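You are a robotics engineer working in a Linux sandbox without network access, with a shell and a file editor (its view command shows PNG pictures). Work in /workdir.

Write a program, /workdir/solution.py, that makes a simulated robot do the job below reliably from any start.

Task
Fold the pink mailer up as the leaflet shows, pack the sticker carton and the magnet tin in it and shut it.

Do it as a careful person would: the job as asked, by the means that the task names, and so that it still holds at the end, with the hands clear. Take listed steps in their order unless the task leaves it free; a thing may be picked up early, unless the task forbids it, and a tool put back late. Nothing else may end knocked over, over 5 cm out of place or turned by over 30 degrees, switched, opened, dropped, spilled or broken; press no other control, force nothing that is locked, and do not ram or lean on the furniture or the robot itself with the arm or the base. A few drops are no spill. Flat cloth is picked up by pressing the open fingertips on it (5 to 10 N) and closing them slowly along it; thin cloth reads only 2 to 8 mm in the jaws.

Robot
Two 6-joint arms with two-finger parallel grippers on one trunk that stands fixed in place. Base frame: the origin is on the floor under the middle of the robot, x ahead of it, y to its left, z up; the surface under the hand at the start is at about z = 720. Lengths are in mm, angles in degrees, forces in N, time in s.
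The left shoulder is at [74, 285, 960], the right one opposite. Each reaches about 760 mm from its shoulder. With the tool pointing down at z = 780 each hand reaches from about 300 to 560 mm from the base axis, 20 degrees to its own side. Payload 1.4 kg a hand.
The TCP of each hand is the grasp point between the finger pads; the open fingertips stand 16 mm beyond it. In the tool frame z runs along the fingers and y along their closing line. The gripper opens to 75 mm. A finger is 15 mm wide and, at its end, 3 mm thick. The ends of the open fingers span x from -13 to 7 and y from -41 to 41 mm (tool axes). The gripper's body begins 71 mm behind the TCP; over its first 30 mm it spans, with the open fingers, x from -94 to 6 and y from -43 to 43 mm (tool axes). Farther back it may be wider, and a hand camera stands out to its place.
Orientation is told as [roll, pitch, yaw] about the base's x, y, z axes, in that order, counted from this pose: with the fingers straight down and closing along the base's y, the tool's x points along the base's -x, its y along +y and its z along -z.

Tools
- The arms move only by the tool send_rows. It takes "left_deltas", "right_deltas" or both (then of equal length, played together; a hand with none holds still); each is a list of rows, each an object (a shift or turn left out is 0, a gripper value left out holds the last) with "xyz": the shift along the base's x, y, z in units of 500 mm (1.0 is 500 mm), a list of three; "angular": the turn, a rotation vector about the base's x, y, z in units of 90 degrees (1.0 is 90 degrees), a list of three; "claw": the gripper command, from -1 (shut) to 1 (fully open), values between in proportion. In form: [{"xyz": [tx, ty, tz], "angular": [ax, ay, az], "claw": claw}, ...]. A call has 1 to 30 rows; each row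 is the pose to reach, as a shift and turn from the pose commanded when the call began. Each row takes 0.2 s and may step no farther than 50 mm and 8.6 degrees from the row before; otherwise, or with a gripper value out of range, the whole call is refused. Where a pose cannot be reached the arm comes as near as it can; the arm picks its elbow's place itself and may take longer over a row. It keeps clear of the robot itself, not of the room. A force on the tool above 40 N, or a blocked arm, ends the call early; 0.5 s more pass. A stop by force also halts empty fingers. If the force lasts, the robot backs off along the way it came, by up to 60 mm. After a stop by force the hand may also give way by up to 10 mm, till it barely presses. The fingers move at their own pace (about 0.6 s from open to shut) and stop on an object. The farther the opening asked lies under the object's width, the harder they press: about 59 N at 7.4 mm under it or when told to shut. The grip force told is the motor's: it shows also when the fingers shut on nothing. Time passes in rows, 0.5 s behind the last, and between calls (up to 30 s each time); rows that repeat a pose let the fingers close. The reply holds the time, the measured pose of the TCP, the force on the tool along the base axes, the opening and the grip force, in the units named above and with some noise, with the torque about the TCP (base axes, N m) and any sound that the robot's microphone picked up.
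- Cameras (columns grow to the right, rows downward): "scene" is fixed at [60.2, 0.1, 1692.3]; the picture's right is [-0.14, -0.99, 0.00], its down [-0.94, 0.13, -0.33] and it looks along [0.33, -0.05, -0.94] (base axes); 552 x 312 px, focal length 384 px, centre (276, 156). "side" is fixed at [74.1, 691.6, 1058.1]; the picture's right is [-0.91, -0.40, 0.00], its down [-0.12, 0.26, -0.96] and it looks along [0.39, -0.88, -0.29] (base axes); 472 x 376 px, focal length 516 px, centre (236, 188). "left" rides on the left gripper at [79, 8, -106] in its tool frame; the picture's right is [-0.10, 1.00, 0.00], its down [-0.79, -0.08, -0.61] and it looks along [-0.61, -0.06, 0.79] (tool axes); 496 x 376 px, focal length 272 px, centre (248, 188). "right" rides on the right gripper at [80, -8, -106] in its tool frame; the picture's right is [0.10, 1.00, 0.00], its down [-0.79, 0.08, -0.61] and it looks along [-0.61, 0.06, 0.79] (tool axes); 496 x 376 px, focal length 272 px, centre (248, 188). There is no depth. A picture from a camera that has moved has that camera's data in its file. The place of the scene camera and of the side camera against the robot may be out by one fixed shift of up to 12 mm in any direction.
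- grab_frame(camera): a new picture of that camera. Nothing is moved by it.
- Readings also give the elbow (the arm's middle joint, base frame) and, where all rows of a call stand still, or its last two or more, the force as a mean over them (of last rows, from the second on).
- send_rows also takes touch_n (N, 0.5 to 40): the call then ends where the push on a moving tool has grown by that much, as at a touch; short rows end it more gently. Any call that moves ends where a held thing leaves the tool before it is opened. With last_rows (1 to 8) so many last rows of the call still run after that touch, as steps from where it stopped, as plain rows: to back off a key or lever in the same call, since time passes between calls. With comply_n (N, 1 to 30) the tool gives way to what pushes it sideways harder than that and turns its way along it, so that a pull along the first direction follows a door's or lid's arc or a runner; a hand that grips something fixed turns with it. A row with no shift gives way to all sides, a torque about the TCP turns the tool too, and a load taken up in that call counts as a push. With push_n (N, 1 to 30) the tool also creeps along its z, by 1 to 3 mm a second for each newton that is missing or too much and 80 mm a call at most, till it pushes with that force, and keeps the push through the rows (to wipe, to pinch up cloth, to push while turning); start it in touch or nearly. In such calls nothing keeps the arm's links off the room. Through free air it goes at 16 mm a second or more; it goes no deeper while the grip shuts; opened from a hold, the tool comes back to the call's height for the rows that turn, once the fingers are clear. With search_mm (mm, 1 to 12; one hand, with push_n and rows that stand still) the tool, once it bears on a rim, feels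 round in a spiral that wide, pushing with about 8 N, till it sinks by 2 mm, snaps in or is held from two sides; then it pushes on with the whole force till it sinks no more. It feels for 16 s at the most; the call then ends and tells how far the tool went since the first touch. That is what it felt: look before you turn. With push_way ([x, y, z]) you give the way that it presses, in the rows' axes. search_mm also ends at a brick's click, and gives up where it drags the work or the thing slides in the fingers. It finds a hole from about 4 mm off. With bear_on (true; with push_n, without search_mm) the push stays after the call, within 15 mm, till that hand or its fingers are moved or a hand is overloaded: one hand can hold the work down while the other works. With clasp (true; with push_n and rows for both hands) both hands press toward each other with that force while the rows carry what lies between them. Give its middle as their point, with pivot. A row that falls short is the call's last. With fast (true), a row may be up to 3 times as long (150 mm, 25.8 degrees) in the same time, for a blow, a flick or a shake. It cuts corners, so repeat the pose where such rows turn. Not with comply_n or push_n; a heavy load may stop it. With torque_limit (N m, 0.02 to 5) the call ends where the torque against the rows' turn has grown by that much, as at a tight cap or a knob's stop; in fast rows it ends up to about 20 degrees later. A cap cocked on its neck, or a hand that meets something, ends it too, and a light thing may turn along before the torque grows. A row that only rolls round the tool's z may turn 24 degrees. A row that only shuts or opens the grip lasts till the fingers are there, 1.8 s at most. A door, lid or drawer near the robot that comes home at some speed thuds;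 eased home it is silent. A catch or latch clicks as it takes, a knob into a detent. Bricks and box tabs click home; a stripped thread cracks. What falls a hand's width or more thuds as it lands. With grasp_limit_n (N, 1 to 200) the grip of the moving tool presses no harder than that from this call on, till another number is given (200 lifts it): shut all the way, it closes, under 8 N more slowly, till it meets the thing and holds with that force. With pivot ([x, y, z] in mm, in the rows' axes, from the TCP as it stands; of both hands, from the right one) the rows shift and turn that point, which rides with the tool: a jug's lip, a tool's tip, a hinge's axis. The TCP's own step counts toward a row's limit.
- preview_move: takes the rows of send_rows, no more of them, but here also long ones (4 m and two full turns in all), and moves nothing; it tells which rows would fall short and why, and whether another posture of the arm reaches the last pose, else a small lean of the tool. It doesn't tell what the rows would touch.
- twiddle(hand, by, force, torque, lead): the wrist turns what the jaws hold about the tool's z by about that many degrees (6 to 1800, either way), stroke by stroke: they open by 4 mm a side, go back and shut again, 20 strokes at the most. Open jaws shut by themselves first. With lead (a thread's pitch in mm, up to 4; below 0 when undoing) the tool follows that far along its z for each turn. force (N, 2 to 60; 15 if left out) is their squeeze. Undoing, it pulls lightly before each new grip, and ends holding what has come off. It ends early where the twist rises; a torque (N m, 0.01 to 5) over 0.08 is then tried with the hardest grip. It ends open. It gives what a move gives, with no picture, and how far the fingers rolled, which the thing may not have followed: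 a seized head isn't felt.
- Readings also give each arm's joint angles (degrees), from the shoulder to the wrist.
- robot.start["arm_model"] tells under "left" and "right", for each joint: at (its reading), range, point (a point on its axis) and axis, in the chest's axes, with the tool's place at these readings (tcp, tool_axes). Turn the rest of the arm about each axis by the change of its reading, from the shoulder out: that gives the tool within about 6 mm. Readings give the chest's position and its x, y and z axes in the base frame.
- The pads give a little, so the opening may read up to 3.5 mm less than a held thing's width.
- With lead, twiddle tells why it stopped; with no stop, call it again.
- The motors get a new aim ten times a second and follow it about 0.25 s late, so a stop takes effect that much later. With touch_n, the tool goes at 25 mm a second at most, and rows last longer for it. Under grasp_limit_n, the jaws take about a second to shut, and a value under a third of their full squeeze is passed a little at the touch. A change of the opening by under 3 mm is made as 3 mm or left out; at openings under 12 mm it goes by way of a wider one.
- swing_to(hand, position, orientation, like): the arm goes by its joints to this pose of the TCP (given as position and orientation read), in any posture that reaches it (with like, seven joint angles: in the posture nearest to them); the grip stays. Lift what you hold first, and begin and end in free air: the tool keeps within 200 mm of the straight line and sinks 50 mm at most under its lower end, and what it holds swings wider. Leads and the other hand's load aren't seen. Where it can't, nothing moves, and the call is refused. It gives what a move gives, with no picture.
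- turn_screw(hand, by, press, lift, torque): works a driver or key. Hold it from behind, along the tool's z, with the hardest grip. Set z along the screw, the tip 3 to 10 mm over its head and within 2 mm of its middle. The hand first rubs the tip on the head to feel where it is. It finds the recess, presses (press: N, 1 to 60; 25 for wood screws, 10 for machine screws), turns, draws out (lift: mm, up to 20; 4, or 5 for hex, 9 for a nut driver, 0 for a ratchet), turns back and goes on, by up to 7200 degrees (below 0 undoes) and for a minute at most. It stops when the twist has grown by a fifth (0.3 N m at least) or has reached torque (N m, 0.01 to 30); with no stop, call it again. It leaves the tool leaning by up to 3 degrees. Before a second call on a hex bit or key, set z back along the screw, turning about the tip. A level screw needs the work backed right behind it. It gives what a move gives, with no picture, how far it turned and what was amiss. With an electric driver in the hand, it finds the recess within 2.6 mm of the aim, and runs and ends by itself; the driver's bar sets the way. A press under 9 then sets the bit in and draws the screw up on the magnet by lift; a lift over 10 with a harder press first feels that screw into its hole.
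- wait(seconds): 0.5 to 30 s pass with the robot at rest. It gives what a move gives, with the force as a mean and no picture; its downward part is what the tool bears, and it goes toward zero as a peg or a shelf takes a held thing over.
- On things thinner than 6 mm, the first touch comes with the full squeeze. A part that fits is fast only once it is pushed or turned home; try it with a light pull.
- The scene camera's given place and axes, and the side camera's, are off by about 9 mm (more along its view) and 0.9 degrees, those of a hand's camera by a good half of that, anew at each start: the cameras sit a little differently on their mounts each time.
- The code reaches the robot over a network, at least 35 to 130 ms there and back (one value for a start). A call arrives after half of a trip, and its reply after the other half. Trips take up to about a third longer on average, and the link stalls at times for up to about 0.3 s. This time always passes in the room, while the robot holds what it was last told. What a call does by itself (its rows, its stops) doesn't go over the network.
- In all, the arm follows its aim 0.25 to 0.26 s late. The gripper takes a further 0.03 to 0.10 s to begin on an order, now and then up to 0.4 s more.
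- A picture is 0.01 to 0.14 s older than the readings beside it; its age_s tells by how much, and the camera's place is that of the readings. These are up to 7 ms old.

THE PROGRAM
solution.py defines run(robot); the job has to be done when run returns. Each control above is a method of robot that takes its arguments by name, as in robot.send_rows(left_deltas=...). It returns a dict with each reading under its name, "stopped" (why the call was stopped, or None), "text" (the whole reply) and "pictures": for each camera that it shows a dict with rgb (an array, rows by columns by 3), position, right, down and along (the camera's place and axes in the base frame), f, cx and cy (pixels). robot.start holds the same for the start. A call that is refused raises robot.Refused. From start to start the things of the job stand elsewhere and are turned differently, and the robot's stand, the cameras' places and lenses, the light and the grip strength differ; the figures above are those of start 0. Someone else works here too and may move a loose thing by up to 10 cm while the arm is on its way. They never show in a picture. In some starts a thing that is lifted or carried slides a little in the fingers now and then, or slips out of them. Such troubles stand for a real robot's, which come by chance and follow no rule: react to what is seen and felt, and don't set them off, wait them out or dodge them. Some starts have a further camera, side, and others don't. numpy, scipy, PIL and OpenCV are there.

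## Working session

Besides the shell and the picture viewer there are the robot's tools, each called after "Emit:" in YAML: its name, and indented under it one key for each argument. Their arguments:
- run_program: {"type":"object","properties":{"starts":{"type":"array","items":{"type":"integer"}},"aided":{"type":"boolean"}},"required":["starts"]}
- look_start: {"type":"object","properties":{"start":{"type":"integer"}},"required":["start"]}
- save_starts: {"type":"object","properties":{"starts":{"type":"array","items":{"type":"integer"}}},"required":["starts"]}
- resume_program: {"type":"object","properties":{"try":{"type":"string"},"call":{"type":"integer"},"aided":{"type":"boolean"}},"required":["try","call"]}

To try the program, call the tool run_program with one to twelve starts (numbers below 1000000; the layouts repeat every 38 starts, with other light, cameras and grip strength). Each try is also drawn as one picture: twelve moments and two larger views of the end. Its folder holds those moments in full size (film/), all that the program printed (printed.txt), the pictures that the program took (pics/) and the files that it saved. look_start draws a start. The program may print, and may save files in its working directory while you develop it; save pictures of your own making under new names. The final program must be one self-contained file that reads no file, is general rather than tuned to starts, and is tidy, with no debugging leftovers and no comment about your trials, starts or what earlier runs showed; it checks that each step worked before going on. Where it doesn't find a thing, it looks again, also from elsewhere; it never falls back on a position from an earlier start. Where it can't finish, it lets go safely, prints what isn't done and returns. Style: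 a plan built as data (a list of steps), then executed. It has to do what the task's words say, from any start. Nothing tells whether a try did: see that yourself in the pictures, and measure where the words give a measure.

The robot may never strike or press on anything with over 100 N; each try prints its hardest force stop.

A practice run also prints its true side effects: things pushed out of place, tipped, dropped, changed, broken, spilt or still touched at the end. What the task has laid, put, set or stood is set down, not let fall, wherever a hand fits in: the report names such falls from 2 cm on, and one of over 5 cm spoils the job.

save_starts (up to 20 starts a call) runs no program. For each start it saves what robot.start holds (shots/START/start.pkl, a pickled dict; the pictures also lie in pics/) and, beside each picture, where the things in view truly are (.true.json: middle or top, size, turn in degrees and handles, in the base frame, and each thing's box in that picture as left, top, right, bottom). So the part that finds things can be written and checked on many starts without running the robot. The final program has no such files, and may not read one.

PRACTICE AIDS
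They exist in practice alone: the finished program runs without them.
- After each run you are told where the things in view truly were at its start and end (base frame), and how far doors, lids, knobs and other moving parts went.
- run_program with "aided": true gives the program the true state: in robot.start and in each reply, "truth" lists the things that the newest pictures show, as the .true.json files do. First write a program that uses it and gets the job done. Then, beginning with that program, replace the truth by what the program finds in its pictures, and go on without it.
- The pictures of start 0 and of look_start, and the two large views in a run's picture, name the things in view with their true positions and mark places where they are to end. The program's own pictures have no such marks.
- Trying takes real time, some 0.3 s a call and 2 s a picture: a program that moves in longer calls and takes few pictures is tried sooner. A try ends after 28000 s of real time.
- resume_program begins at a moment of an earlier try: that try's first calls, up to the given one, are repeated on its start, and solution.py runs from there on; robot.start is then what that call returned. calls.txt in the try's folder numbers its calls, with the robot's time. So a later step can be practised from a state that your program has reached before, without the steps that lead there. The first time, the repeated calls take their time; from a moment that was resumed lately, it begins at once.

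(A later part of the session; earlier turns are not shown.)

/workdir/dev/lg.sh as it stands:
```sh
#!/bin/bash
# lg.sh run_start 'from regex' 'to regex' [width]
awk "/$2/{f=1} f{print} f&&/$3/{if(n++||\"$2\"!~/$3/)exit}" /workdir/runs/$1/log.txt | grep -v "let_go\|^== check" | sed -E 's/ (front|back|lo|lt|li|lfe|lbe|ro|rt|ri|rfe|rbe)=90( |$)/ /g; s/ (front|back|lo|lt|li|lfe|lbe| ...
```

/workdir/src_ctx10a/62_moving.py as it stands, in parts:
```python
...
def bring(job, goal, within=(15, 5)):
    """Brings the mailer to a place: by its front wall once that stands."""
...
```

```bash
cd /workdir
dev/lg.sh 067_start10 '#### fold and lock the left side try 1' '#### fold and lock the left side try 2' 120 | tail -n +19 | grep -v "follow"; echo; dev/lg.sh 067_start28 '#### fold and lock the right side try 1' '#### fold and lock the right side try 2' 120 | head -44;  cat runs/067_*/log.txt | grep -o "share [0-9.]*" | sort | uniq -c | head -12 | tr '\n' ' '
```

```text
411 roll_inner_wall l(-80,0,16.4) w32 F(0,0,-3) | li=54 lo=89
412 roll_inner_wall l(-82,2,15.4) w32 F(-1,0,0)
413 ease r(30,-11,3.1) w0 F(0,0,-9)
[414] stopped: stopped in row 1 (right hand): the force on the tool passed its limit at 40 N 
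416 grip l(-89,0,15.9) w8.6 g40 F(0,0,0) | li=104 back=89 lt=77 y=2
417 seat_tabs l(-90,0,15.6) w14 F(0,0,0) | li=101
418 grip l(-91,-1,15.0) w9.1 g21 F(0,0,1) | lt=79 y=4
419 seat_tabs l(-92,-2,12.4) w9.1 g22 F(0,0,-13)
[420] ['heard: click, click']
420 seat_tabs l(-90,-4,10.9) w9.1 g21 F(0,0,-21)
421 withdraw l(-91,-2,14.3) w9.1 g22 F(0,0,-2)
422 grip l(-90,-1,14.2) w20 F(0,0,-2) | li=99
423 withdraw l(-90,-20,74.6) w20 F(0,0,1)
425 withdraw r(42,-31,80.0) w0 F(0,0,0)
[430] LOOK 0.75 n 729 1s (409,0,-93) err(0,-4,0) front=88 back=89 lid=-39 tuck=14 lo=89 lt=50[80] li=30[99] lfe=91 
[433] LOOK 0.76 n 713 1s (408,0,-93) err(-1,-4,0) front=88 back=89 lid=-40 tuck=14 lo=89 lt=59[80] li=45[99] lfe=83[90] 
#### fold and lock the left side try 2

#### fold and lock the right side try 1
300 reach l(-93,25,14.9) w26 F(0,0,-1)
302 hold_ear l(-91,28,14.5) w2.2 g59 F(-1,0,-1) | lbe=84 yaw=-93
303 hold_ear l(-88,24,-0.4) w2.5 g59 F(-2,0,-19) | lbe=87 
[306] LOOK 0.87 n 475 0s (409,0,-93) err(0,0,1) front=85 lid=-39 tuck=16 lfe=86 lbe=81[87] rfe=84 rbe=76
308 reach r(227,1,13.2) w0 F(0,0,-2)
310 set_down r(229,0,-2.8) w0 F(0,0,-3)
311 peel r(215,0,-0.2) w0 F(-7,0,0)
312 peel r(212,0,16.3) w0 F(-8,0,1) | rt=8 ri=8
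313 peel r(204,0,31.5) w0 F(-7,0,0) | rt=17 ri=18
314 peel r(196,0,41.6) w0 F(-6,0,-2) | ri=30
315 peel r(224,-1,47.2) w0 F(0,0,0) | rt=3 ri=10
[318] LOOK 0.87 n 493 0s (408,1,-93) err(-1,1,1) front=85 lid=-39 tuck=15 lfe=86 lbe=81[87] rt=-8[3] ri=19[10] rfe=84 rb
320 reach r(234,2,11.6) w0 F(-1,0,-1)
322 slip_under r(207,-1,-1.0) w0 F(-2,0,-1)
323 start_side r(175,-1,48.7) w0 F(-2,0,2) | ro=10 rt=27 ri=29
324 follow r(132,-1,89.0) w0 F(0,0,1) | ro=-0 rt=22 ri=10
325 follow r(117,2,80.5) w30 F(-1,0,0)
326 follow r(102,0,69.2) w55 F(-1,0,-1)
327 follow r(89,-3,54.5) w68 F(-1,0,-1)
328 follow r(79,1,49.4) w68 F(-1,0,0) | rbe=80
329 follow r(76,0,43.0) w62 F(0,0,0)
330 follow r(74,-1,38.1) w54 F(0,0,1) | rbe=83
331 follow r(72,4,38.7) w48 F(-1,0,-2) | rbe=85
332 follow r(72,0,27.4) w42 F(0,0,-1) | rbe=87 rfe=87
333 follow r(76,1,20.6) w34 F(0,0,-1) | rbe=89 rfe=89
334 roll_inner_wall r(83,-5,9.1) w34 F(0,0,0) | rbe=85 rfe=85
335 roll_inner_wall r(87,-3,11.0) w34 F(0,0,2)
336 ease l(-90,22,1.4) w2.2 g59 F(0,0,-8)
337 grip r(88,-3,10.9) w4 F(0,0,2) | rbe=93 rfe=93
338 seat_tabs r(89,-1,13.3) w14 F(0,0,2) | rbe=87 rfe=86
339 grip r(90,-2,14.5) w2.8 g14 F(0,0,1) | rbe=91 rfe=91 x=410
340 seat_tabs r(90,-4,12.5) w2.8 g14 F(0,0,-13)
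341 seat_tabs r(92,-4,9.1) w2.8 g15 F(0,0,-20) | front=87 lbe=88 rbe=89 rfe=89
342 seat_tabs r(91,-8,-0.6) w2.8 g15 F(1,-1,-21) | front=92 yaw=-95
343 seat_tabs r(92,-1,12.9) w15 F(0,0,2) | rbe=85 rfe=84
344 grip r(91,-1,13.0) w2.8 g20 F(0,0,2) | rbe=89 rfe=88
345 seat_tabs r(91,-2,11.1) w2.8 g20 F(0,0,-12)
346 seat_tabs r(90,-4,9.7) w2.8 g20 F(0,0,-20)
347 seat_tabs r(91,-6,2.1) w2.8 g21 F(1,-1,-23) | back=92
348 seat_tabs r(92,-1,12.8) w13 F(0,0,2) | rbe=85 rfe=85
349 grip r(91,-1,13.6) w2.5 g30 F(0,0,2) | rbe=88 rfe=88
350 seat_tabs r(91,-2,11.4) w2.5 g30 F(0,0,-12)
351 seat_tabs r(91,-3,10.3) w2.5 g30 F(0,0,-21)
      1 share 0.00       2 share 0.01       1 share 0.15       1 share 0.16       1 share 0.17       2 share 0.18       1 share 0.22       1 share 0.23       1 share 0.24       1 share 0.29       1 share 0.56       1 share 0.60 
```

```bash
cd /workdir; wc -l src/*; cat src/64_box.py
```

```text
  147 src/10_geometry.py
  293 src/20_vision.py
   68 src/25_things.py
  269 src/30_arms.py
  111 src/40_calibrate.py
  149 src/50_job.py
  124 src/60_hand.py
   96 src/62_moving.py
  223 src/64_box.py
  123 src/66_lid.py
  137 src/70_packing.py
   88 src/80_plan.py
 1828 total

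# ---------------------------------------------------------------- folding the box

FACING = -90.0


def lay_crosswise(job):
    """Lays the mailer with its front toward one hand and its lid toward the other, and gives those hands."""
    end = -1 if job.mailer.place[0, 0] > 0 else 1
    bring(job, job.station(90 + 90 * end, 40 * end))
    return [Hand(job, name, end) for name in HANDS[::end]]


def hold(hand, tip, way, lean, against):
    """Holds the mailer down against a hand that works on a flap lying that way."""
    hand.set_down(Key(tip + CARD * UP, across(-way, lean), 0, against * way - 28 * UP))


def start_flap(job, hand, name, crease, way, length):
    """Sees to it that a flap stands off the table far enough for the fingertips to get under it."""
    for _ in range(4):
        if job.mailer.angles[name] > 8:
            return
        hand.rock(crease, way, length)
        job.assume({name: 12.0})
        job.track({name: range(0, 31, 6)})
    raise Trouble(f"the {name} flap stays flat")


def lay_over(hand, crease, way, radius, lean):
    """Pushes a wall over till it lies nearly flat on the floor, so that it springs back to upright."""
    hand.sweep(crease, way, 166, ramp((0, 50), (60, radius)), lean, most=24)
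    hand.stroke([Key(crease + ray(way, angle, 45), across(way, lean(angle))) for angle in range(160, 50, -20)], 9)


def raise_front(job):
    worker, holder = lay_crosswise(job)
    crease, way = np.array([25, -FLOOR_Y, 0]), -BACK
    start_flap(job, worker, "front", crease, way, WALL)
    hold(holder, np.array([25, 28, 0]), way, 30, 3)
    worker.slip_under(crease, way, WALL, 50)
    lay_over(worker, crease, way, 45, ramp((20, 50), (80, 38)))
    job.assume({"front": 90.0, "left front ear": -42.0, "right front ear": -42.0})
    worker.withdraw()
    holder.withdraw()


def raise_back(job):
    holder, worker = lay_crosswise(job)
    crease, way, attitude = np.array([25, FLOOR_Y, 0]), BACK, across(BACK, 45)
    if job.mailer.angles["back"] < 8:
        start_flap(job, worker, "tuck", np.array([25, TUCK_Y, 0]), way, TUCK_END - TUCK_Y)
    hold(holder, np.array([25, -16, 0]), way, 15, 6)
    worker.slip_under(crease, way, TUCK_END - FLOOR_Y - 3, 45)
    if job.mailer.angles["back"] < 40:
        worker.sweep(crease, way, 95, ramp((0, 200), (30, 190), (60, 165)), ramp((0, 45)))
        worker.stroke([Key(crease + ray(way, angle, radius), attitude) for angle, radius in ((60, 165), (25, 165), (10, 110))], 20)
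    worker.stroke([Key(crease + ray(way, 15, 50), attitude)], 15)
    lay_over(worker, crease, way, 50, ramp((0, 45)))
    worker.stroke([Key(crease + out * way + 25 * UP, attitude) for out in (110, 200)], 20)
    job.assume({"back": 86.0, "lid": -36.0, "left back ear": -40.0, "right back ear": -40.0})
    holder.withdraw(90)


def fold_ear(job, hand, wall):
    """Pushes an ear round, low down so that its wall is not tilted, till it lies nearly against the wall."""
    name, away = f"{hand.name} {wall} ear", BACK if wall == "back" else -BACK
    hinge = EAR_X * OUT + FLOOR_Y * away + ray(away, job.mailer.angles[wall], 14)

    def key(angle, force=0.0, off=7.0, radius=38.0):
        attitudes = ((50, 0, 0), (50, 30, -25), (32, 40, 25)) if wall == "back" else ((45, 15, 20), (45, 10, -20), (45, 10, -20))
        attitude = [np.interp(angle, (0, 90, 160), column) for column in zip(*attitudes)]
        push = ray(OUT, angle + 90, 1, -away)
        return Key(hinge + ray(OUT, angle, radius, -away) - off * push, attitude, 0, force * push)

    splay = (EAR_END - EAR_X) * np.sin(np.radians(max(0, -job.mailer.angles[name])))
    outside = key(0, off=splay + 20, radius=27)
    hand.reach(outside if wall == "back" else outside._replace(attitude=(38, 10, 80)))
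    hand.stroke([key(0, 0.5, 15, 30)] + [key(angle, 0.5 + angle / 100) for angle in range(16, 161, 16)])
    hand.stroke([key(angle) for angle in (140, 120, 100, 80, 60)] + [key(55, off=35)], 15)
    job.assume({name: 85.0})


def ears_out(job, side):
    return [wall for wall in ("back", "front") if job.mailer.angles[f"{side} {wall} ear"] < 74]


def fold_ears(job, side):
    bring(job, job.station(FACING, room=(218, -200 * END[side], 55)), (9, 5))
    worker, holder = Hand(job, side), Hand(job, other(side))
    holder.set_down(Key(np.array([42, -12, CARD]), (0, 18, 0), 30, -25 * UP))
    for wall in ears_out(job, side):
        fold_ear(job, worker, wall)
    worker.withdraw()
    holder.withdraw()


def hold_ear(job, holder):
    """Takes a back ear, stands the back wall upright with it and presses the mailer down."""
    angle, crease = job.mailer.angles[f"{holder.name} back ear"], FLOOR_Y * BACK + CARD / 2 * UP

    def key(wall, width, force=NO_FORCE, lean=0.0):
        tip = turn(OUT, wall - 90) @ (EAR_X * OUT + ray(OUT, angle, 34, -BACK) + CARD / 2 * UP)
        return Key(crease + tip, (lean, max(wall - 70, 0), 90 - angle), width, force)

    wall = min(job.mailer.angles["back"], 86)
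    holder.reach(key(wall, 26), 70)
    holder.stroke([key(wall, 0.5)], hold=3)
    holder.stroke([key(90, 0.5, -3 * UP), key(90, 0.5, -22 * UP, -3)], 6, swing=4)
    job.assume({"back": 90.0})


def cup(outer, roll, radius, slack=0.0, width=None, lean=None, force=NO_FORCE):
    """The key with one fingertip on the side's inner wall and the other behind its outer wall, or at a width and lean."""
    inner = FLOOR_X * OUT + ray(OUT, outer, WALL) + ray(OUT, outer + np.clip(roll - 20, 0, 90), INNER_X - TOP_X)
    inner += ray(OUT, outer + roll, radius) + ray(OUT, outer + roll - 90, CARD / 2) + CARD / 2 * UP
    if width is None:
        span = (FLOOR_X + CARD / 2) * OUT + ray(OUT, outer, min(27, inner[2] - 2)) - inner
        width, lean = np.linalg.norm(span) + slack, np.degrees(np.arctan2(-span[2], span[0]))
    return Key(inner + ray(OUT, -lean, width / 2), (lean, 12, 0), width, force)


def peel(hand, crease, way, length):
    """Creases a flat flap by the friction of the shut fingertips on its edge, so that it stays raised a little."""
    attitude = across(way, 4)
    hand.set_down(Key(crease + (length + 11) * way, attitude, 0, -5 * UP))
    edge = crease + (length + 2.5) * way
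    hand.stroke([Key(edge, attitude, 0, force) for force in (-3 * way - 5 * UP, -8 * way - 5 * UP, -8 * way)], 7)
    for angles in ((5, 10, 18), (28, 38), (45, 52)):
        hand.stroke([Key(crease + ray(way, angle, length + 2.5), attitude, 0, ray(way, angle, -9) + ray(way, angle + 90, 1.5))
                     for angle in angles], 7)
    hand.stroke([Key(crease + ray(way, angle, length + out), attitude) for angle, out in ((50, 6), (36, 22))], 12)


def roll_of(job, side):
    return job.mailer.angles[f"{side} top"] + job.mailer.angles[f"{side} inner"]


def side_ranges(side):
    return {f"{side} outer": range(0, 91, 15), f"{side} top, {side} inner": (0, 10, 20, 30, 45, 60, 90)}


def is_wrapped(job, side):
    return job.mailer.angles[f"{side} outer"] > 78 and roll_of(job, side) > 150


def start_side(job, hand):
    """Raises a side's outer wall with its inner wall between the open fingers."""
    def behind(outer, clear=0.0, force=0.0):
        tip = FLOOR_X * OUT + ray(OUT, outer, np.interp(outer, (45, 87), (40, 27))) + ray(OUT, outer - 90, CARD / 2 + clear)
        return Key(tip + CARD / 2 * UP - ray(OUT, -55, FULL_WIDTH / 2), (55, 12, 0), FULL_WIDTH, ray(OUT, outer + 90, force))

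    crease, outer = (TOP_X + INNER_X) / 2 * OUT, job.mailer.angles[f"{hand.name} outer"]
    if roll_of(job, hand.name) > 65:
        hand.reach(behind(outer, 5), 60)
        return hand.follow([behind(angle, 0, 0.5) for angle in np.linspace(outer, 87, 5)[1:]])
    for _ in range(4):
        if 2 * job.mailer.angles[f"{hand.name} outer"] + roll_of(job, hand.name) < 5:
            peel(hand, crease, OUT, 61)
            job.assume({f"{hand.name} top": 7.0, f"{hand.name} inner": 7.0})
            hand.look({f"{hand.name} top, {hand.name} inner": (0, 4, 8, 16)})
    hand.slip_under(crease, OUT, 61, 50)
    hand.stroke([cup(8, 30, 34, 0, 0, 50, -OUT), cup(25, 30, 32, 0, 0, 50, -2 * OUT)])
    hand.follow([cup(50, 35, 29, 0, 0, 52), cup(68, 40, 26, 0, 30, 55), cup(80, 45, 26, 0, 55, 55), cup(86, 60, 29, 0, 68, 55),
                 cup(87, 75, 33, 6)])


def astride(width, height, down=0.0, opening=None, pitch=12.0):
    """The key with the upright fingers on both faces of a side wall."""
    return Key(np.array([FLOOR_X + CARD / 2 - width / 2, 0, height]), (0, pitch, 0), width if opening is None else opening,
               -down * UP)


def roll_inner_wall(hand):
    """Rolls the inner wall down over the ears."""
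    hand.follow([cup(*values) for values in ((87, 90, 37, 4), (87, 105, 41), (88, 120, 44), (89, 135, 47), (90, 150, 48))])
    hand.stroke([astride(32, 15, 3)])
    hand.stroke([astride(14, 15, 0, 32)])


def seat_tabs(job, hand):
    """Squeezes the inner wall against the outer one and works it down in a light grip till its tabs click."""
    clicks = job.rig.clicks
    hand.grip(4)
    for squeeze in (14, 20, 17):
        hand.stroke([astride(10, 17, 0, 14)], hold=2)
        hand.grip(0, grasp_limit_n=squeeze)
        for down, pitches in ((12, (12,)), (21, (12,)), (27, (12, 21, 3, 12)), (27, (21, 3, 21, 3, 12))):
            if job.rig.clicks == clicks and hand.tip[2] > 6:
                hand.stroke([astride(9.5, 12, down, 0, pitch) for pitch in pitches], swing=6)
        if job.rig.clicks > clicks:
            return


def fold_side(job, side):
    """Raises a side's outer wall, rolls its inner wall over the ears and presses the tabs into their slots."""
    bring(job, job.station(FACING), (15, 8))
    worker, holder = Hand(job, side), Hand(job, other(side))
    clicks = job.rig.clicks
    if holder.name in job.locked:
        holder.set_down(Key(np.array([30, -12, CARD]), (12, 18, 0), 0, -2 * OUT - 27 * UP))
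    else:
        hold_ear(job, holder)
    worker.look()
    if is_wrapped(job, side):
        worker.reach(astride(14, 15, 0, 32), 70)
    else:
        start_side(job, worker)
        roll_inner_wall(worker)
    job.assume({f"{side} {part}": 90.0 for part in SIDE_PARTS})
    holder.ease(8)
    seat_tabs(job, worker)
    worker.withdraw(68, 20)
    job.go(side, PARKED[side])
    holder.withdraw(80, None if holder.name in job.locked else 24)
    job.track(side_ranges(side))
    for along in (0, -30, 30):
        if is_wrapped(job, side) and side not in job.locked:
            job.assume({f"{side} {part}": 90.0 for part in SIDE_PARTS})
            worker.set_down(Key(np.array([88.5, along, 63]), (0, 12, 0), 0, -20 * UP))
            worker.withdraw(30)
            if job.rig.clicks >= clicks + 2:
                job.locked.add(side)
```

```bash
cd /workdir; cat src/60_hand.py src/50_job.py
```

```text
# ---------------------------------------------------------------- strokes
# Strokes are told in the mailer's frame, mirrored so that x points to one chosen end of it. An attitude is how far
# the wrist leans toward that end and toward the front, and how far the camera is turned from the front to that end.

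NO_FORCE, FULL_GRIP = np.zeros(3), 200
Key = namedtuple("Key", "tip attitude width force", defaults=(0.0, NO_FORCE))
END = {"left": -1, "right": 1}
OUT, BACK = np.array([1.0, 0.0, 0.0]), np.array([0.0, 1.0, 0.0])


def ray(way, angle, length=1.0, toward=UP):
    """A way turned toward another, square to it, by an angle."""
    return length * (np.cos(np.radians(angle)) * way + np.sin(np.radians(angle)) * toward)


def ramp(*points):
    return lambda angle: np.interp(angle, *zip(*points))


def ways_of(lean, pitch, roll):
    """The ways in which the fingers and the camera point."""
    return np.array([-np.tan(np.radians(lean)), np.tan(np.radians(pitch)), -1]), ray(-BACK, roll, 1, OUT)


def across(way, lean):
    """The attitude in which the fingers close along a way and the wrist leans that way."""
    return lean * way[0], -lean * way[1], 90 * abs(way[1])


class Hand:
    """One hand at work on the mailer as it lies now."""

    def __init__(self, job, name, end=None):
        self.job, self.rig, self.name, self.arm = job, job.rig, name, job.arms[name]
        self.mirror = np.array([end or END[name], 1, 1])

    def pose(self, key, place=None):
        ways = key.attitude if len(key.attitude) == 2 else ways_of(*key.attitude)
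        return (self.job.mailer.place if place is None else place) @ tool_at(*(self.mirror * np.array([key.tip, *ways])))

    @property
    def tip(self):
        return self.mirror * apply(inverse(self.job.mailer.place), self.arm.tip)

    @property
    def push(self):
        return self.mirror * (self.arm.push() @ self.job.mailer.place[:3, :3])

    def look(self, *ranges):
        return self.job.track(*ranges, hands=(self.name,))

    def stroke(self, keys, step=10.0, **options):
        axes = self.job.mailer.place[:3, :3] * self.mirror
        path = [(self.arm.pressing(self.pose(key), axes @ key.force), key.width) for key in keys]
        if self.rig.move({self.name: path}, step=step, **options):
            raise Trouble(f"the {self.name} hand was stopped")

    def follow(self, keys, most=6.0):
        """Goes through some poses one by one, each time with the force that the last one took."""
        for key in keys:
            self.stroke([key._replace(force=key.force + capped(self.push, most))])

    def reach(self, key, back=45.0):
        """Comes to a pose in free air along the fingers."""
        pose = self.pose(key)
        starts = [shifted(pose, -share * back * pose[:3, 2]) for share in (1, 0.8, 0.6)]
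        self.job.go(self.name, max(starts, key=lambda start: min(self.arm.margin(start), 3)), key.width)
        self.stroke([key], 15)
        self.rig.settle({self.name: pose}, 1.5)

    def set_down(self, key):
        """Sets the fingertips down and keeps them pressed there."""
        free = key._replace(force=NO_FORCE)
        self.reach(free._replace(tip=key.tip + 10 * UP), 40)
        self.stroke([free._replace(tip=key.tip - 3 * UP), key], 6)

    def ease(self, force):
        """Keeps the fingertips where they are, pressing down with less force."""
        self.rig.move({self.name: [self.arm.pressing(self.arm.pose, -force * UP)]}, step=8)

    def withdraw(self, back=70.0, width=None):
        """Stops pressing and draws the fingers straight back."""
        pose = self.arm.pose
        if width is not None:
            self.rig.move({self.name: [pose]}, step=15)
            self.grip(width, grasp_limit_n=FULL_GRIP)
        self.rig.move({self.name: [pose, shifted(pose, -back * pose[:3, 2])]}, step=15)

    def grip(self, width, **options):
        self.rig.move({self.name: [(self.arm.aim, width)]}, hold=2, **options)

    def sweep(self, crease, way, end, radius, lean, most=22.0):
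        """Pushes a flap round its crease with the fingertips, leading them by the force it takes. Tells how far it got."""
        angle = -90.0
        for _ in range(30):
            offset = self.tip - crease
            angle, last = (np.degrees(np.arctan2(offset @ UP, offset @ way)) + 60) % 360 - 60, angle
            force = max(0.0, self.push @ ray(way, angle + 90))
            if angle > end - 2 or force > most:
                break
            lead, more = (14, 0.5) if angle > last + 7 else (7, 2.5)
            self.stroke([Key(crease + ray(way, a, radius(a)), across(way, lean(a)), 0, ray(way, a + 82, force + more))
                         for a in np.linspace(angle, min(angle + lead, end + 2), 3)[1:]], 8)
        return angle

    def rock(self, crease, way, length):
        """Raises a flat flap a little: one finger stands beside its crease, the other takes its edge, and the hand rocks."""
        def key(angle, span, width=0.0, force=27.0):
            inner = crease + (length - min(span, 71)) * way
            return Key(inner + ray(way, angle, span / 2), across(way, -angle), width, -force * UP)

        self.set_down(key(-3, FULL_WIDTH, FULL_WIDTH))
        self.stroke([key(-3, 69)], hold=4, grasp_limit_n=16)
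        for angle in (8, 16, 24, 31):
            self.stroke([key(angle, 67)], 6, swing=4)
        self.stroke([key(31, 68, FULL_WIDTH, 8)], hold=2, grasp_limit_n=FULL_GRIP)
        self.stroke([Key(key(31, 68).tip + 8 * way + rise * UP, across(way, lean), FULL_WIDTH)
                     for rise, lean in ((25, -25), (55, -5))], 30)

    def slip_under(self, crease, way, length, lean):
        """Slides the shut fingers along the table under the edge of a flap that is raised a little."""
        self.reach(Key(crease + (length + 16) * way + 10 * UP, across(way, lean)), 35)
        self.stroke([Key(crease + (length + out) * way + CARD / 2 * UP, across(way, lean)) for out in (11, -14)], 7)

# ---------------------------------------------------------------- keeping track and keeping clear

BEAM_X, BEAM_TOP = 160.0, 875.0
WORK_X, HANDS_ROOM = 408.0, (180, 0, 0)
CARD_GRID = np.array([(x, y, CARD / 2) for x in np.arange(-216, 217, 12.0) for y in np.arange(-114, 280, 12.0)])
CARD_PANEL = np.concatenate([panel_at(CARD_GRID[:, :2]).astype(int) - 1, RIM_PANEL[::3]])
CARD_GRID = np.vstack([CARD_GRID, RIM_POINT[::3] + CARD / 2 * UP])[CARD_PANEL >= 0]
CARD_PANEL = CARD_PANEL[CARD_PANEL >= 0]


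def card_points(mailer):
    return placed(np.array(list(mailer.frames().values())), CARD_PANEL, CARD_GRID)


def balls_at(points, radius):
    return np.pad(points, ((0, 0), (0, 1)), constant_values=radius)


LEAFLET_GRID = np.array([turn((0, 1, 0), -LEAFLET_LEAN) @ (height, y, -15)
                         for height in range(0, 301, 25) for y in np.linspace(-0.5, 0.5, 18) * LEAFLET_WIDTH])
THING_GRID = np.array([(x, y, THING_HEIGHT / 2) for x in (-28, 0, 28) for y in (-18, 0, 18)])


def gap(balls, others):
    return (cdist(balls[:, :3], others[:, :3]) - balls[:, 3:] - others[:, 3]).min()


def beam_gap(balls):
    hand = balls[:len(HAND_BALLS) + 2 * len(FINGER_BALLS)]
    return (np.hypot(np.maximum(hand[:, 0] - BEAM_X, 0), np.maximum(hand[:, 2] - BEAM_TOP, 0)) - hand[:, 3]).min()


def other(hand):
    return HANDS[1 - HANDS.index(hand)]


class Job:
    """The robot and what it knows of the things on the table."""

    def __init__(self, robot):
        self.rig = Rig(robot)
        self.arms = self.rig.arms
        self.mailer = self.leaflet = self.carried = None
        self.things, self.packed, self.locked = {}, set(), set()

    def obstacles(self):
        balls = [np.zeros((1, 4))] + [balls_at(apply(place, THING_GRID), 10) for place in self.things.values()]
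        if self.mailer is not None:
            balls.append(balls_at(card_points(self.mailer), 3))
        if self.leaflet is not None:
            balls.append(balls_at(apply(self.leaflet, LEAFLET_GRID), 17))
        return np.vstack(balls)

    def station(self, yaw, y=0.0, x=WORK_X, room=HANDS_ROOM):
        """Where the mailer is worked on at some turn: as far out as the arms like it and the leaflet allows."""
        place = on_table(x, y, yaw)
        outline = card_points(self.mailer.but(place=place))
        points = apply(inverse(self.leaflet), np.vstack([outline, place[:3, 3] + room]))
        points = points[np.abs(points[:, 1]) < LEAFLET_WIDTH / 2 + 40]
        excess = (points[:, 0] - points[:, 2] / np.tan(np.radians(LEAFLET_LEAN))).max(initial=-np.inf) + 14
        return shifted(place, (-max(0.0, excess) / self.leaflet[0, 0], 0, 0))

    def room(self, hand, pose, width, obstacles):
        balls = self.arms[hand].balls(pose, width)
        return min(gap(balls, obstacles), beam_gap(balls) + 10, (balls[:, 2] - balls[:, 3]).min() - TABLE_Z)

    def route(self, hand, goal, width):
        """The shortest of some ways by the joints to a pose that keeps clear of everything."""
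        arm = self.arms[hand]
        obstacles = np.vstack([self.obstacles(), self.arms[other(hand)].balls()])
        start, width = arm.aim, max(width, arm.opening)
        needed = min(20, self.room(hand, start, width, obstacles) - 2, self.room(hand, goal, width, obstacles) - 2)

        def ways_out(pose):
            shifts = [(0, 0, 70), (0, 0, 150), (-30, 0, 220), -80 * pose[:3, 2], (0, 110 * arm.side, 60), (-60, 60 * arm.side, 60)]
            return [[]] + [[via] for via in (shifted(pose, shift) for shift in shifts) if arm.margin(via) > 0]

        def length(poses):
            return sum(np.linalg.norm(b[:3, 3] - a[:3, 3]) + 20 for a, b in zip([start] + poses, poses))

        routes = [first + middle + last + [goal] for first in ways_out(start) for last in ways_out(goal)
                  for middle in ([], [shifted(PARKED[hand], (0, 0, 60))])]
        best = (-np.inf, None)
        for poses in sorted(routes, key=length):
            joints = [arm.joints_for(pose) for pose in [start] + poses]
            least = np.inf
            for q in (a + share * (b - a) for a, b in zip(joints, joints[1:]) for share in np.arange(1, 13) / 12):
                least = min(least, self.room(hand, arm.at_joints(q), width, obstacles))
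                if least < best[0]:
                    break
            if least >= needed:
                return poses
            if least > best[0]:
                best = (least, poses)
        return best[1]

    def go(self, hand, pose, width=None):
        """Takes a hand through free air to a pose."""
        arm = self.arms[hand]
        width = arm.opening if width is None else width
        if arm.margin(pose) < -3:
            raise Trouble(f"the {hand} hand cannot reach")
        for _ in range(2):
            if np.any(np.array(apart(arm.aim, pose)) > 0.5) or width != arm.opening:
                if self.rig.travel(hand, self.route(hand, pose, width), width):
                    break
            if apart(arm.pose, pose)[0] < 15:
                return
            self.rig.aim_anew(arm, self.rig.reply)
        raise Trouble(f"the {hand} hand met something on its way")

    def watch(self, hand, target=None):
        """Takes a hand to where its camera looks at the mailer from its own side."""
        arm = self.arms[hand]
        target = apply(self.mailer.place, (0, 15, 40)) if target is None else target
        obstacles = np.vstack([self.obstacles(), self.arms[other(hand)].balls()])
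        for distance in range(340, 560, 25):
            for ahead in (0.15, 0.4, -0.1, 0.7):
                pose = tool_at(target, (ahead, -0.75 * arm.side, -1), np.array([-1.0, 0.3 * arm.side, 0]))
                eye = target - distance * pose[:3, :3] @ unit([-0.35, 0, 0.94])
                pose = shifted(pose, eye - apply(pose, arm.mount[:3, 3]))
                if arm.margin(pose) > 5 and self.room(hand, pose, FULL_WIDTH, obstacles) > 45:
                    return self.go(hand, pose)
        return self.go(hand, PARKED[hand])

    def track(self, *ranges, hands=HANDS):
        """Looks at the mailer, and takes over its place and its angles, which may have changed within some ranges."""
        for hand in hands:
            self.watch(hand)
        pictures = [self.rig.look(name) for name in ("scene", *hands)]
        fixed = {f"{side} {part}" for side in self.locked for part in SIDE_PARTS}
        ranges = [group for group in ranges if fixed.isdisjoint(group)]
        fits = []
        for reach, turns in ((0, None), (40, np.arange(-15, 16, 3)), (140, np.arange(-60, 61, 4))):
            guess = search_mailer(pictures[0], self.mailer, reach, turns) if reach else self.mailer
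            for group in ranges:
                guess = scan_creases(pictures, guess, group)
            loose = {name: 4.0 for name, angle in guess.angles.items() if angle and name not in fixed}
            loose |= {name: 6.0 for group in ranges for names in group for name in names.split(", ")}
            fits.append(Fit(pictures, guess, loose=loose))
            if fits[-1].share() > 0.7:
                break
        fit = max(fits, key=Fit.share)
        self.mailer = fit.mailer
        return fit

    def assume(self, angles):
        self.mailer = self.mailer.but(angles)
```

```bash
cd /workdir; cat src/66_lid.py src/62_moving.py src/80_plan.py
```

```text
# ---------------------------------------------------------------- the lid

LID_RANGES = {"back": range(60, 101, 10), "lid": range(-60, 31, 10)}


def lid_axes(job, angle=None):
    """The middle of the lid's hinge, the way from there along the lid, and the way its inside faces."""
    back, lid = job.mailer.angles["back"], job.mailer.angles["lid"] if angle is None else angle
    return FLOOR_Y * BACK + CARD / 2 * UP + ray(BACK, back, WALL), ray(BACK, back + lid), ray(BACK, back + lid + 90)


@contextlib.contextmanager
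def turned_toward(job, side, turned=14, aside=0, x=WORK_X):
    """One hand holds the mailer by its front wall, turned a little toward the other hand, which is given."""
    worker, holder = Hand(job, side), Hand(job, other(side))
    job.go(side, PARKED[side])
    hold_front(job, holder, job.station(FACING - turned * END[side], aside * END[side], x))
    worker.look(LID_RANGES)
    yield worker
    job.go(side, PARKED[side])
    holder.withdraw(60, 30)


def fold_tuck(job):
    """Takes the tuck flap from the side and turns it over, letting the lid give way backward."""
    def key(lid, tuck, width=0.5):
        hinge, along, inward = lid_axes(job, lid)
        radial = ray(along, tuck, 1, inward)
        return Key(hinge + (TUCK_Y - LID_Y) * along + 27 * radial + 52 * OUT,
                   (-ray(radial, 60, 1, OUT), ray(radial, 150, 1, OUT)), width)

    with turned_toward(job, "right", 13, 30, 420) as hand:
        lid, tuck = job.mailer.angles["lid"], job.mailer.angles["tuck"]
        hand.reach(key(lid, tuck, 40), 50)
        hand.grip(0.5)
        for angles in np.linspace((lid, tuck), (-55, 130), 7)[1:]:
            hand.stroke([key(*angles)], 12, swing=6)
        hand.stroke([key(*angles) for angles in np.linspace((-55, 130), (-15, 70), 5)[1:]], 12, swing=6)
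        job.assume({"lid": -25.0, "tuck": 65.0})
        hand.withdraw(60, 30)


def bend_wing(job, hand):
    """Takes a wing by its edge and turns it in."""
    def key(angle, width=0.5):
        radial = ray(OUT, angle, 1, inward)
        slant = np.interp(angle, (0, 90), (20, 10))
        return Key(hinge + 60 * along + WING_X * OUT + 25 * radial,
                   (-ray(radial, slant, 1, along), -ray(radial, slant + 90, 1, along)), width)

    hinge, along, inward = lid_axes(job)
    name = f"{hand.name} wing"
    hand.reach(key(job.mailer.angles[name], 36), 50)
    hand.grip(0.5)
    for angles in np.linspace(job.mailer.angles[name], 118, 9)[1:].reshape(-1, 2):
        hand.stroke([key(angle) for angle in angles], 12, swing=7)
    hand.stroke([key(angle) for angle in np.linspace(118, 62, 5)[1:]], 12, swing=7)
    job.assume({name: 58.0})
    hand.withdraw(60, 30)


def flatten_wing(job, hand):
    """Pushes a half folded wing over with one finger while the other passes behind the lid, and squeezes it flat."""
    def key(out, depth, width, push=0.0, lift=0.0):
        return Key(hinge + 42 * along + out * OUT + (depth - width / 2) * inward,
                   (-ray(OUT, 13, 1, along), -ray(OUT, 103, 1, along)), width, lift * inward - push * OUT)

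    hinge, along, inward = lid_axes(job)
    name = f"{hand.name} wing"
    hand.reach(key(WING_X + 12 + 32 / np.tan(np.radians(job.mailer.angles[name])), 30, 52), 50)
    for values in ((95, 31, 52, 4, 1), (82, 31, 52, 6, 0.5), (68, 28, 46, 6), (56, 24, 36, 6), (46, 20, 28, 6)):
        hand.stroke([key(*values)])
    hand.grip(10)
    job.assume({name: 90.0})
    hand.stroke([key(50, 62, FULL_WIDTH)], hold=2)
    hand.stroke([key(120, 62, FULL_WIDTH)], 15)


def fold_wing(job, side):
    name = f"{side} wing"
    with turned_toward(job, side) as hand:
        if job.mailer.angles[name] < 45:
            bend_wing(job, hand)
            hand.look(LID_RANGES, {name: range(0, 101, 10)})
        if job.mailer.angles[name] >= 45:
            flatten_wing(job, hand)


def gape_of(job):
    return 180 - job.mailer.angles["back"] - job.mailer.angles["lid"]


def shut_lid(job):
    """Swings the lid over with one finger, bends the tuck flap in with the other and presses the lid home."""
    def key(gape, reach, slope, width=FULL_WIDTH, down=0.0, back=0.0, lift=0.0):
        hinge, along, inward = lid_axes(job, 180 - gape - job.mailer.angles["back"])
        pointing = ray(along, slope + 90, 1, inward)
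        return Key(hinge + reach * along - (CARD / 2 + lift) * inward + ray(along, slope, width / 2, inward) - 2.5 * pointing,
                   (ray(pointing, 25, 1, -OUT), OUT), width, down * inward - back * along)

    def swung(gape, **more):
        return key(gape, 97, gape - np.interp(gape, (40, 80), (14, 0)), **more)

    bring(job, job.station(FACING - 26, -10), (15, 4))
    hand, holder = Hand(job, "right"), Hand(job, "left")
    holder.set_down(Key(np.array([88.7, 3, 64]), (44, 10, 0), 0, -23 * UP))
    hand.look()
    gape = gape_of(job)
    hand.reach(swung(gape, lift=np.interp(gape, (70, 115), (12, 22))), 70)
    for gapes in np.linspace(gape, 36, 8).reshape(-1, 2):
        hand.stroke([swung(gape, down=1.5) for gape in gapes])
    hand.stroke([key(36, 97, 40, 50, 1.5)], swing=6)
    hand.stroke([key(36, 94, 60, 36, 1.5, 1)], swing=6)
    for gape, reach in ((36, 85), (35, 77), (27, 77), (19, 77)):
        hand.follow([key(gape, reach, 60, 36)], 4)
        job.rig.settle({hand.name: hand.pose(key(gape, reach, 60, 36))}, 2, 2)
    hand.stroke([key(18, 78, 42, 46, 2.5, 1), key(17, 80, 17, 62, 2.5)], swing=6)
    holder.withdraw()
    for gape, down in ((12, 3), (6, 3), (0, 4), (0, 12), (0, 22)):
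        hand.stroke([key(gape, 82, gape, 62, down)])
    job.assume({"lid": 90.0, "tuck": 90.0})
    hand.withdraw(90)

# ---------------------------------------------------------------- moving the mailer

def stands_at(job, goal, within=(15, 5)):
    return np.all(np.array(apart(job.mailer.place, goal)) < within)


def fingertip_pose(arm, tip):
    """A pose with the fingertips at a point, leaning no more than the arm's reach asks for."""
    out = unit([tip[0] - 60, tip[1] - 300 * arm.side, 0])
    poses = {lean: tool_at(tip, ray(-UP, lean, 1, out) - (0, 0.2 * arm.side, 0), np.array([-1, 0.5 * arm.side, 0]))
             for lean in range(0, 36, 5)}
    return poses[max(poses, key=lambda lean: min(arm.margin(poses[lean]), 18) - lean / 20)]


def drag_path(arm, places):
    """The poses of a hand whose fingertips ride on the blank, as far to the hand's side as it can follow."""
    surround = np.array([(0, 0), (16, 0), (-16, 0), (0, 16), (0, -16)])
    spots = [spot + CARD / 2 * UP for spot in CARD_GRID if panel_at(spot[:2] + surround).all()]

    def merit(spot):
        way = np.array([apply(place, spot) - apply(place, (0, 15, 0)) for place in places])
        return min(arm.side * way[:, 1].min(), 150) - 0.4 * abs(way[:, 0].mean()) + 2 * min(way[:, 0].min() + 90, 0)

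    for spot in sorted(spots, key=merit, reverse=True):
        tips = [apply(place, spot) for place in places]
        first, last = fingertip_pose(arm, tips[0]), fingertip_pose(arm, tips[-1])
        poses = [between(first, last, share) for share in np.linspace(0, 1, len(places))]
        poses = [shifted(pose, tip - apply(pose, TIP)) for pose, tip in zip(poses, tips)]
        if min(map(arm.margin, poses)) > 10:
            aims = [shifted(poses[0], 45 * UP)] + [arm.pressing(pose, 4 * unit(tips[-1] - tips[0]) - 7 * UP) for pose in poses]
            if all(arm.margin(aim) > 5 and beam_gap(arm.balls(aim)) > 8 for aim in aims):
                return poses
    raise Trouble(f"the {arm.name} hand cannot reach the blank")


def drag(job, goal):
    """Presses the fingertips of both hands on the flat blank and slides it to a place, clear of the leaflet."""
    rig, places = job.rig, [between(job.mailer.place, goal, share) for share in np.linspace(0, 1, 7)]
    places[1:] = [job.station(yaw_of(place), place[1, 3], place[0, 3]) for place in places[1:]]
    paths = {name: drag_path(arm, places) for name, arm in job.arms.items()}
    for name in HANDS:
        job.go(name, shifted(paths[name][0], 45 * UP), 0)
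    rig.move({name: [shifted(path[0], 10 * UP)] for name, path in paths.items()})
    rig.settle({name: shifted(path[0], 10 * UP) for name, path in paths.items()}, 2, 1)
    rig.move({name: [job.arms[name].pressing(path[0], -7 * UP)] for name, path in paths.items()}, step=7)
    for stage in (1, 2, 3, 4, 5, 6, 6):
        rig.move({name: [arm.pressing(paths[name][stage], capped(arm.push() * (1, 1, 0), 4) - 7 * UP)]
                  for name, arm in job.arms.items()}, step=12)
    rig.move({name: [arm.pose, shifted(arm.pose, 45 * UP)] for name, arm in job.arms.items()})
    job.mailer = job.mailer.but(place=places[-1])


def slide_blank(job, goal):
    """Drags the flat blank to a place, stroke by stroke."""
    for _ in range(8):
        if stands_at(job, goal):
            return
        share = 1 / np.ceil((np.array(apart(job.mailer.place, goal)) / (150, 48)).max())
        drag(job, between(job.mailer.place, goal, share))
        job.track()
    raise Trouble("the blank does not follow the fingers")


def take_front(job, hand, goal, lean):
    """Takes the raised front wall and sets the mailer to a place with it. Tells how the hand then holds it."""
    mailer, front = job.mailer, job.mailer.angles["front"]
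    key = Key(40 * OUT - FLOOR_Y * BACK + ray(-BACK, front, 39), (lean, 87 - front, 90), 0.5)
    hand.reach(key._replace(width=36), 55)
    hand.grip(0.5)
    job.rig.move({hand.name: [shifted(hand.pose(key, between(mailer.place, goal, share)), UP)
                              for share in np.linspace(0, 1, 9)[1:]]}, step=15, swing=6)
    job.mailer = mailer.but(place=goal)
    job.rig.settle({hand.name: hand.pose(key)}, 1.5)
    return key


def hold_front(job, holder, goal):
    holder.stroke([take_front(job, holder, goal, 42)._replace(force=-15 * UP)], 6)


def bring(job, goal, within=(15, 5)):
    """Brings the mailer to a place: by its front wall once that stands."""
    if job.mailer.angles["front"] < 60:
        return slide_blank(job, goal)
    for _ in range(3):
        if stands_at(job, goal, within):
            return
        name = "left" if job.mailer.place[0, 0] + goal[0, 0] > -0.7 else "right"
        hand = Hand(job, name)
        job.go(other(name), PARKED[other(name)])
        take_front(job, hand, goal, 12)
        hand.withdraw(60, 36)
        job.track()
    if not stands_at(job, goal, 2 * np.array(within)):
        raise Trouble("the mailer does not follow the hand")

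# ---------------------------------------------------------------- the plan

def survey(job):
    """Finds the blank, learns the arms and the cameras from it, and finds the leaflet."""
    for hand in HANDS:
        job.go(hand, PARKED[hand], FULL_WIDTH)
    job.mailer = calibrate(job.rig, find_blank(job.rig.look("scene")))
    job.leaflet = find_leaflet(job.rig.look("scene"), job.mailer)


def let_go(job):
    """Sets down what is carried, opens the hands and takes them clear."""
    if job.carried:
        hand, pose = job.carried
        if job.arms[hand].width > 30:
            job.rig.move({hand: [shifted(pose, (job.arms[hand].pose[2, 3] - pose[2, 3]) * UP), pose]}, step=12)
        job.carried = None
    for name, arm in job.arms.items():
        job.rig.move({name: [arm.pose]}, step=15)
        job.rig.move({name: [(arm.aim, min(FULL_WIDTH, arm.width + 16))]}, hold=2, grasp_limit_n=FULL_GRIP)
    for name, arm in job.arms.items():
        if arm.tip[2] < TABLE_Z + 190:
            with contextlib.suppress(Trouble):
                job.rig.move({name: [shifted(arm.aim, -70 * arm.aim[:3, 2])]}, step=15)
    for name in HANDS:
        with contextlib.suppress(Trouble):
            job.go(name, PARKED[name])


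def folded(name, least):
    return lambda job: job.mailer.angles[name] >= least


def ear_ranges(side):
    return [{f"{side} {wall} ear": range(-60, 151, 15)} for wall in ("front", "back")]


# A step: its name, what does it, the ranges in which to look for the angles that it changes, and what shows that it is done.
Step = namedtuple("Step", "name act ranges done tries", defaults=(4,))

PLAN = [
    Step("find the blank and the leaflet", survey, None, lambda job: job.leaflet is not None),
    *[Step(f"put the {name} out of the way", partial(put_aside, name=name), None, partial(is_aside, name=name))
      for name in THING_SIDE],
    Step("raise the front wall", raise_front,
         [{"front": range(0, 131, 10)}] + [{f"{side} front ear": range(-75, 1, 15)} for side in HANDS], folded("front", 80)),
    Step("raise the back wall", raise_back,
         [{"back": range(0, 111, 10), "lid": range(-60, 16, 15)}] + [{f"{side} back ear": range(-75, 1, 15)} for side in HANDS],
         folded("back", 78)),
    *[Step(f"fold the {side} ears in", partial(fold_ears, side=side), [LID_RANGES] + ear_ranges(side),
           lambda job, side=side: not ears_out(job, side)) for side in HANDS[::-1]],
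    *[Step(f"fold and lock the {side} side", partial(fold_side, side=side), [LID_RANGES, side_ranges(side)],
           lambda job, side=side: side in job.locked) for side in HANDS[::-1]],
    Step("fold the left wing", partial(fold_wing, side="left"), [LID_RANGES, {"left wing": range(0, 121, 10)}],
         folded("left wing", 84)),
    Step("fold the tuck flap", fold_tuck, [LID_RANGES, {"tuck": range(0, 121, 10)}], folded("tuck", 52)),
    Step("fold the right wing", partial(fold_wing, side="right"), [LID_RANGES, {"right wing": range(0, 121, 10)}],
         folded("right wing", 84)),
    *[Step(f"pack the {name}", partial(pack, name=name), None, lambda job, name=name: name in job.packed) for name in THING_SIDE],
    Step("shut the lid", shut_lid, [{"lid": range(-40, 96, 9), "tuck": (65, 90)}], lambda job: gape_of(job) < 6),
]


def carry_out(job, step):
    """Does a step and looks at what came of it, till it is done or its tries are used up."""
    for _ in range(step.tries):
        if step.done(job):
            break
        try:
            step.act(job)
        except (Trouble, job.rig.robot.Refused) as trouble:
            print(f"Trying to {step.name}: {trouble}")
            let_go(job)
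        if step.ranges is not None:
            job.track(*step.ranges)
    return step.done(job)


def run(robot):
    job = Job(robot)
    for number, step in enumerate(PLAN):
        if not carry_out(job, step):
            print("Not done:", "; ".join(step.name for step in PLAN[number:]))
            break
    else:
        print("The mailer is folded, packed and shut.")
    let_go(job)
```

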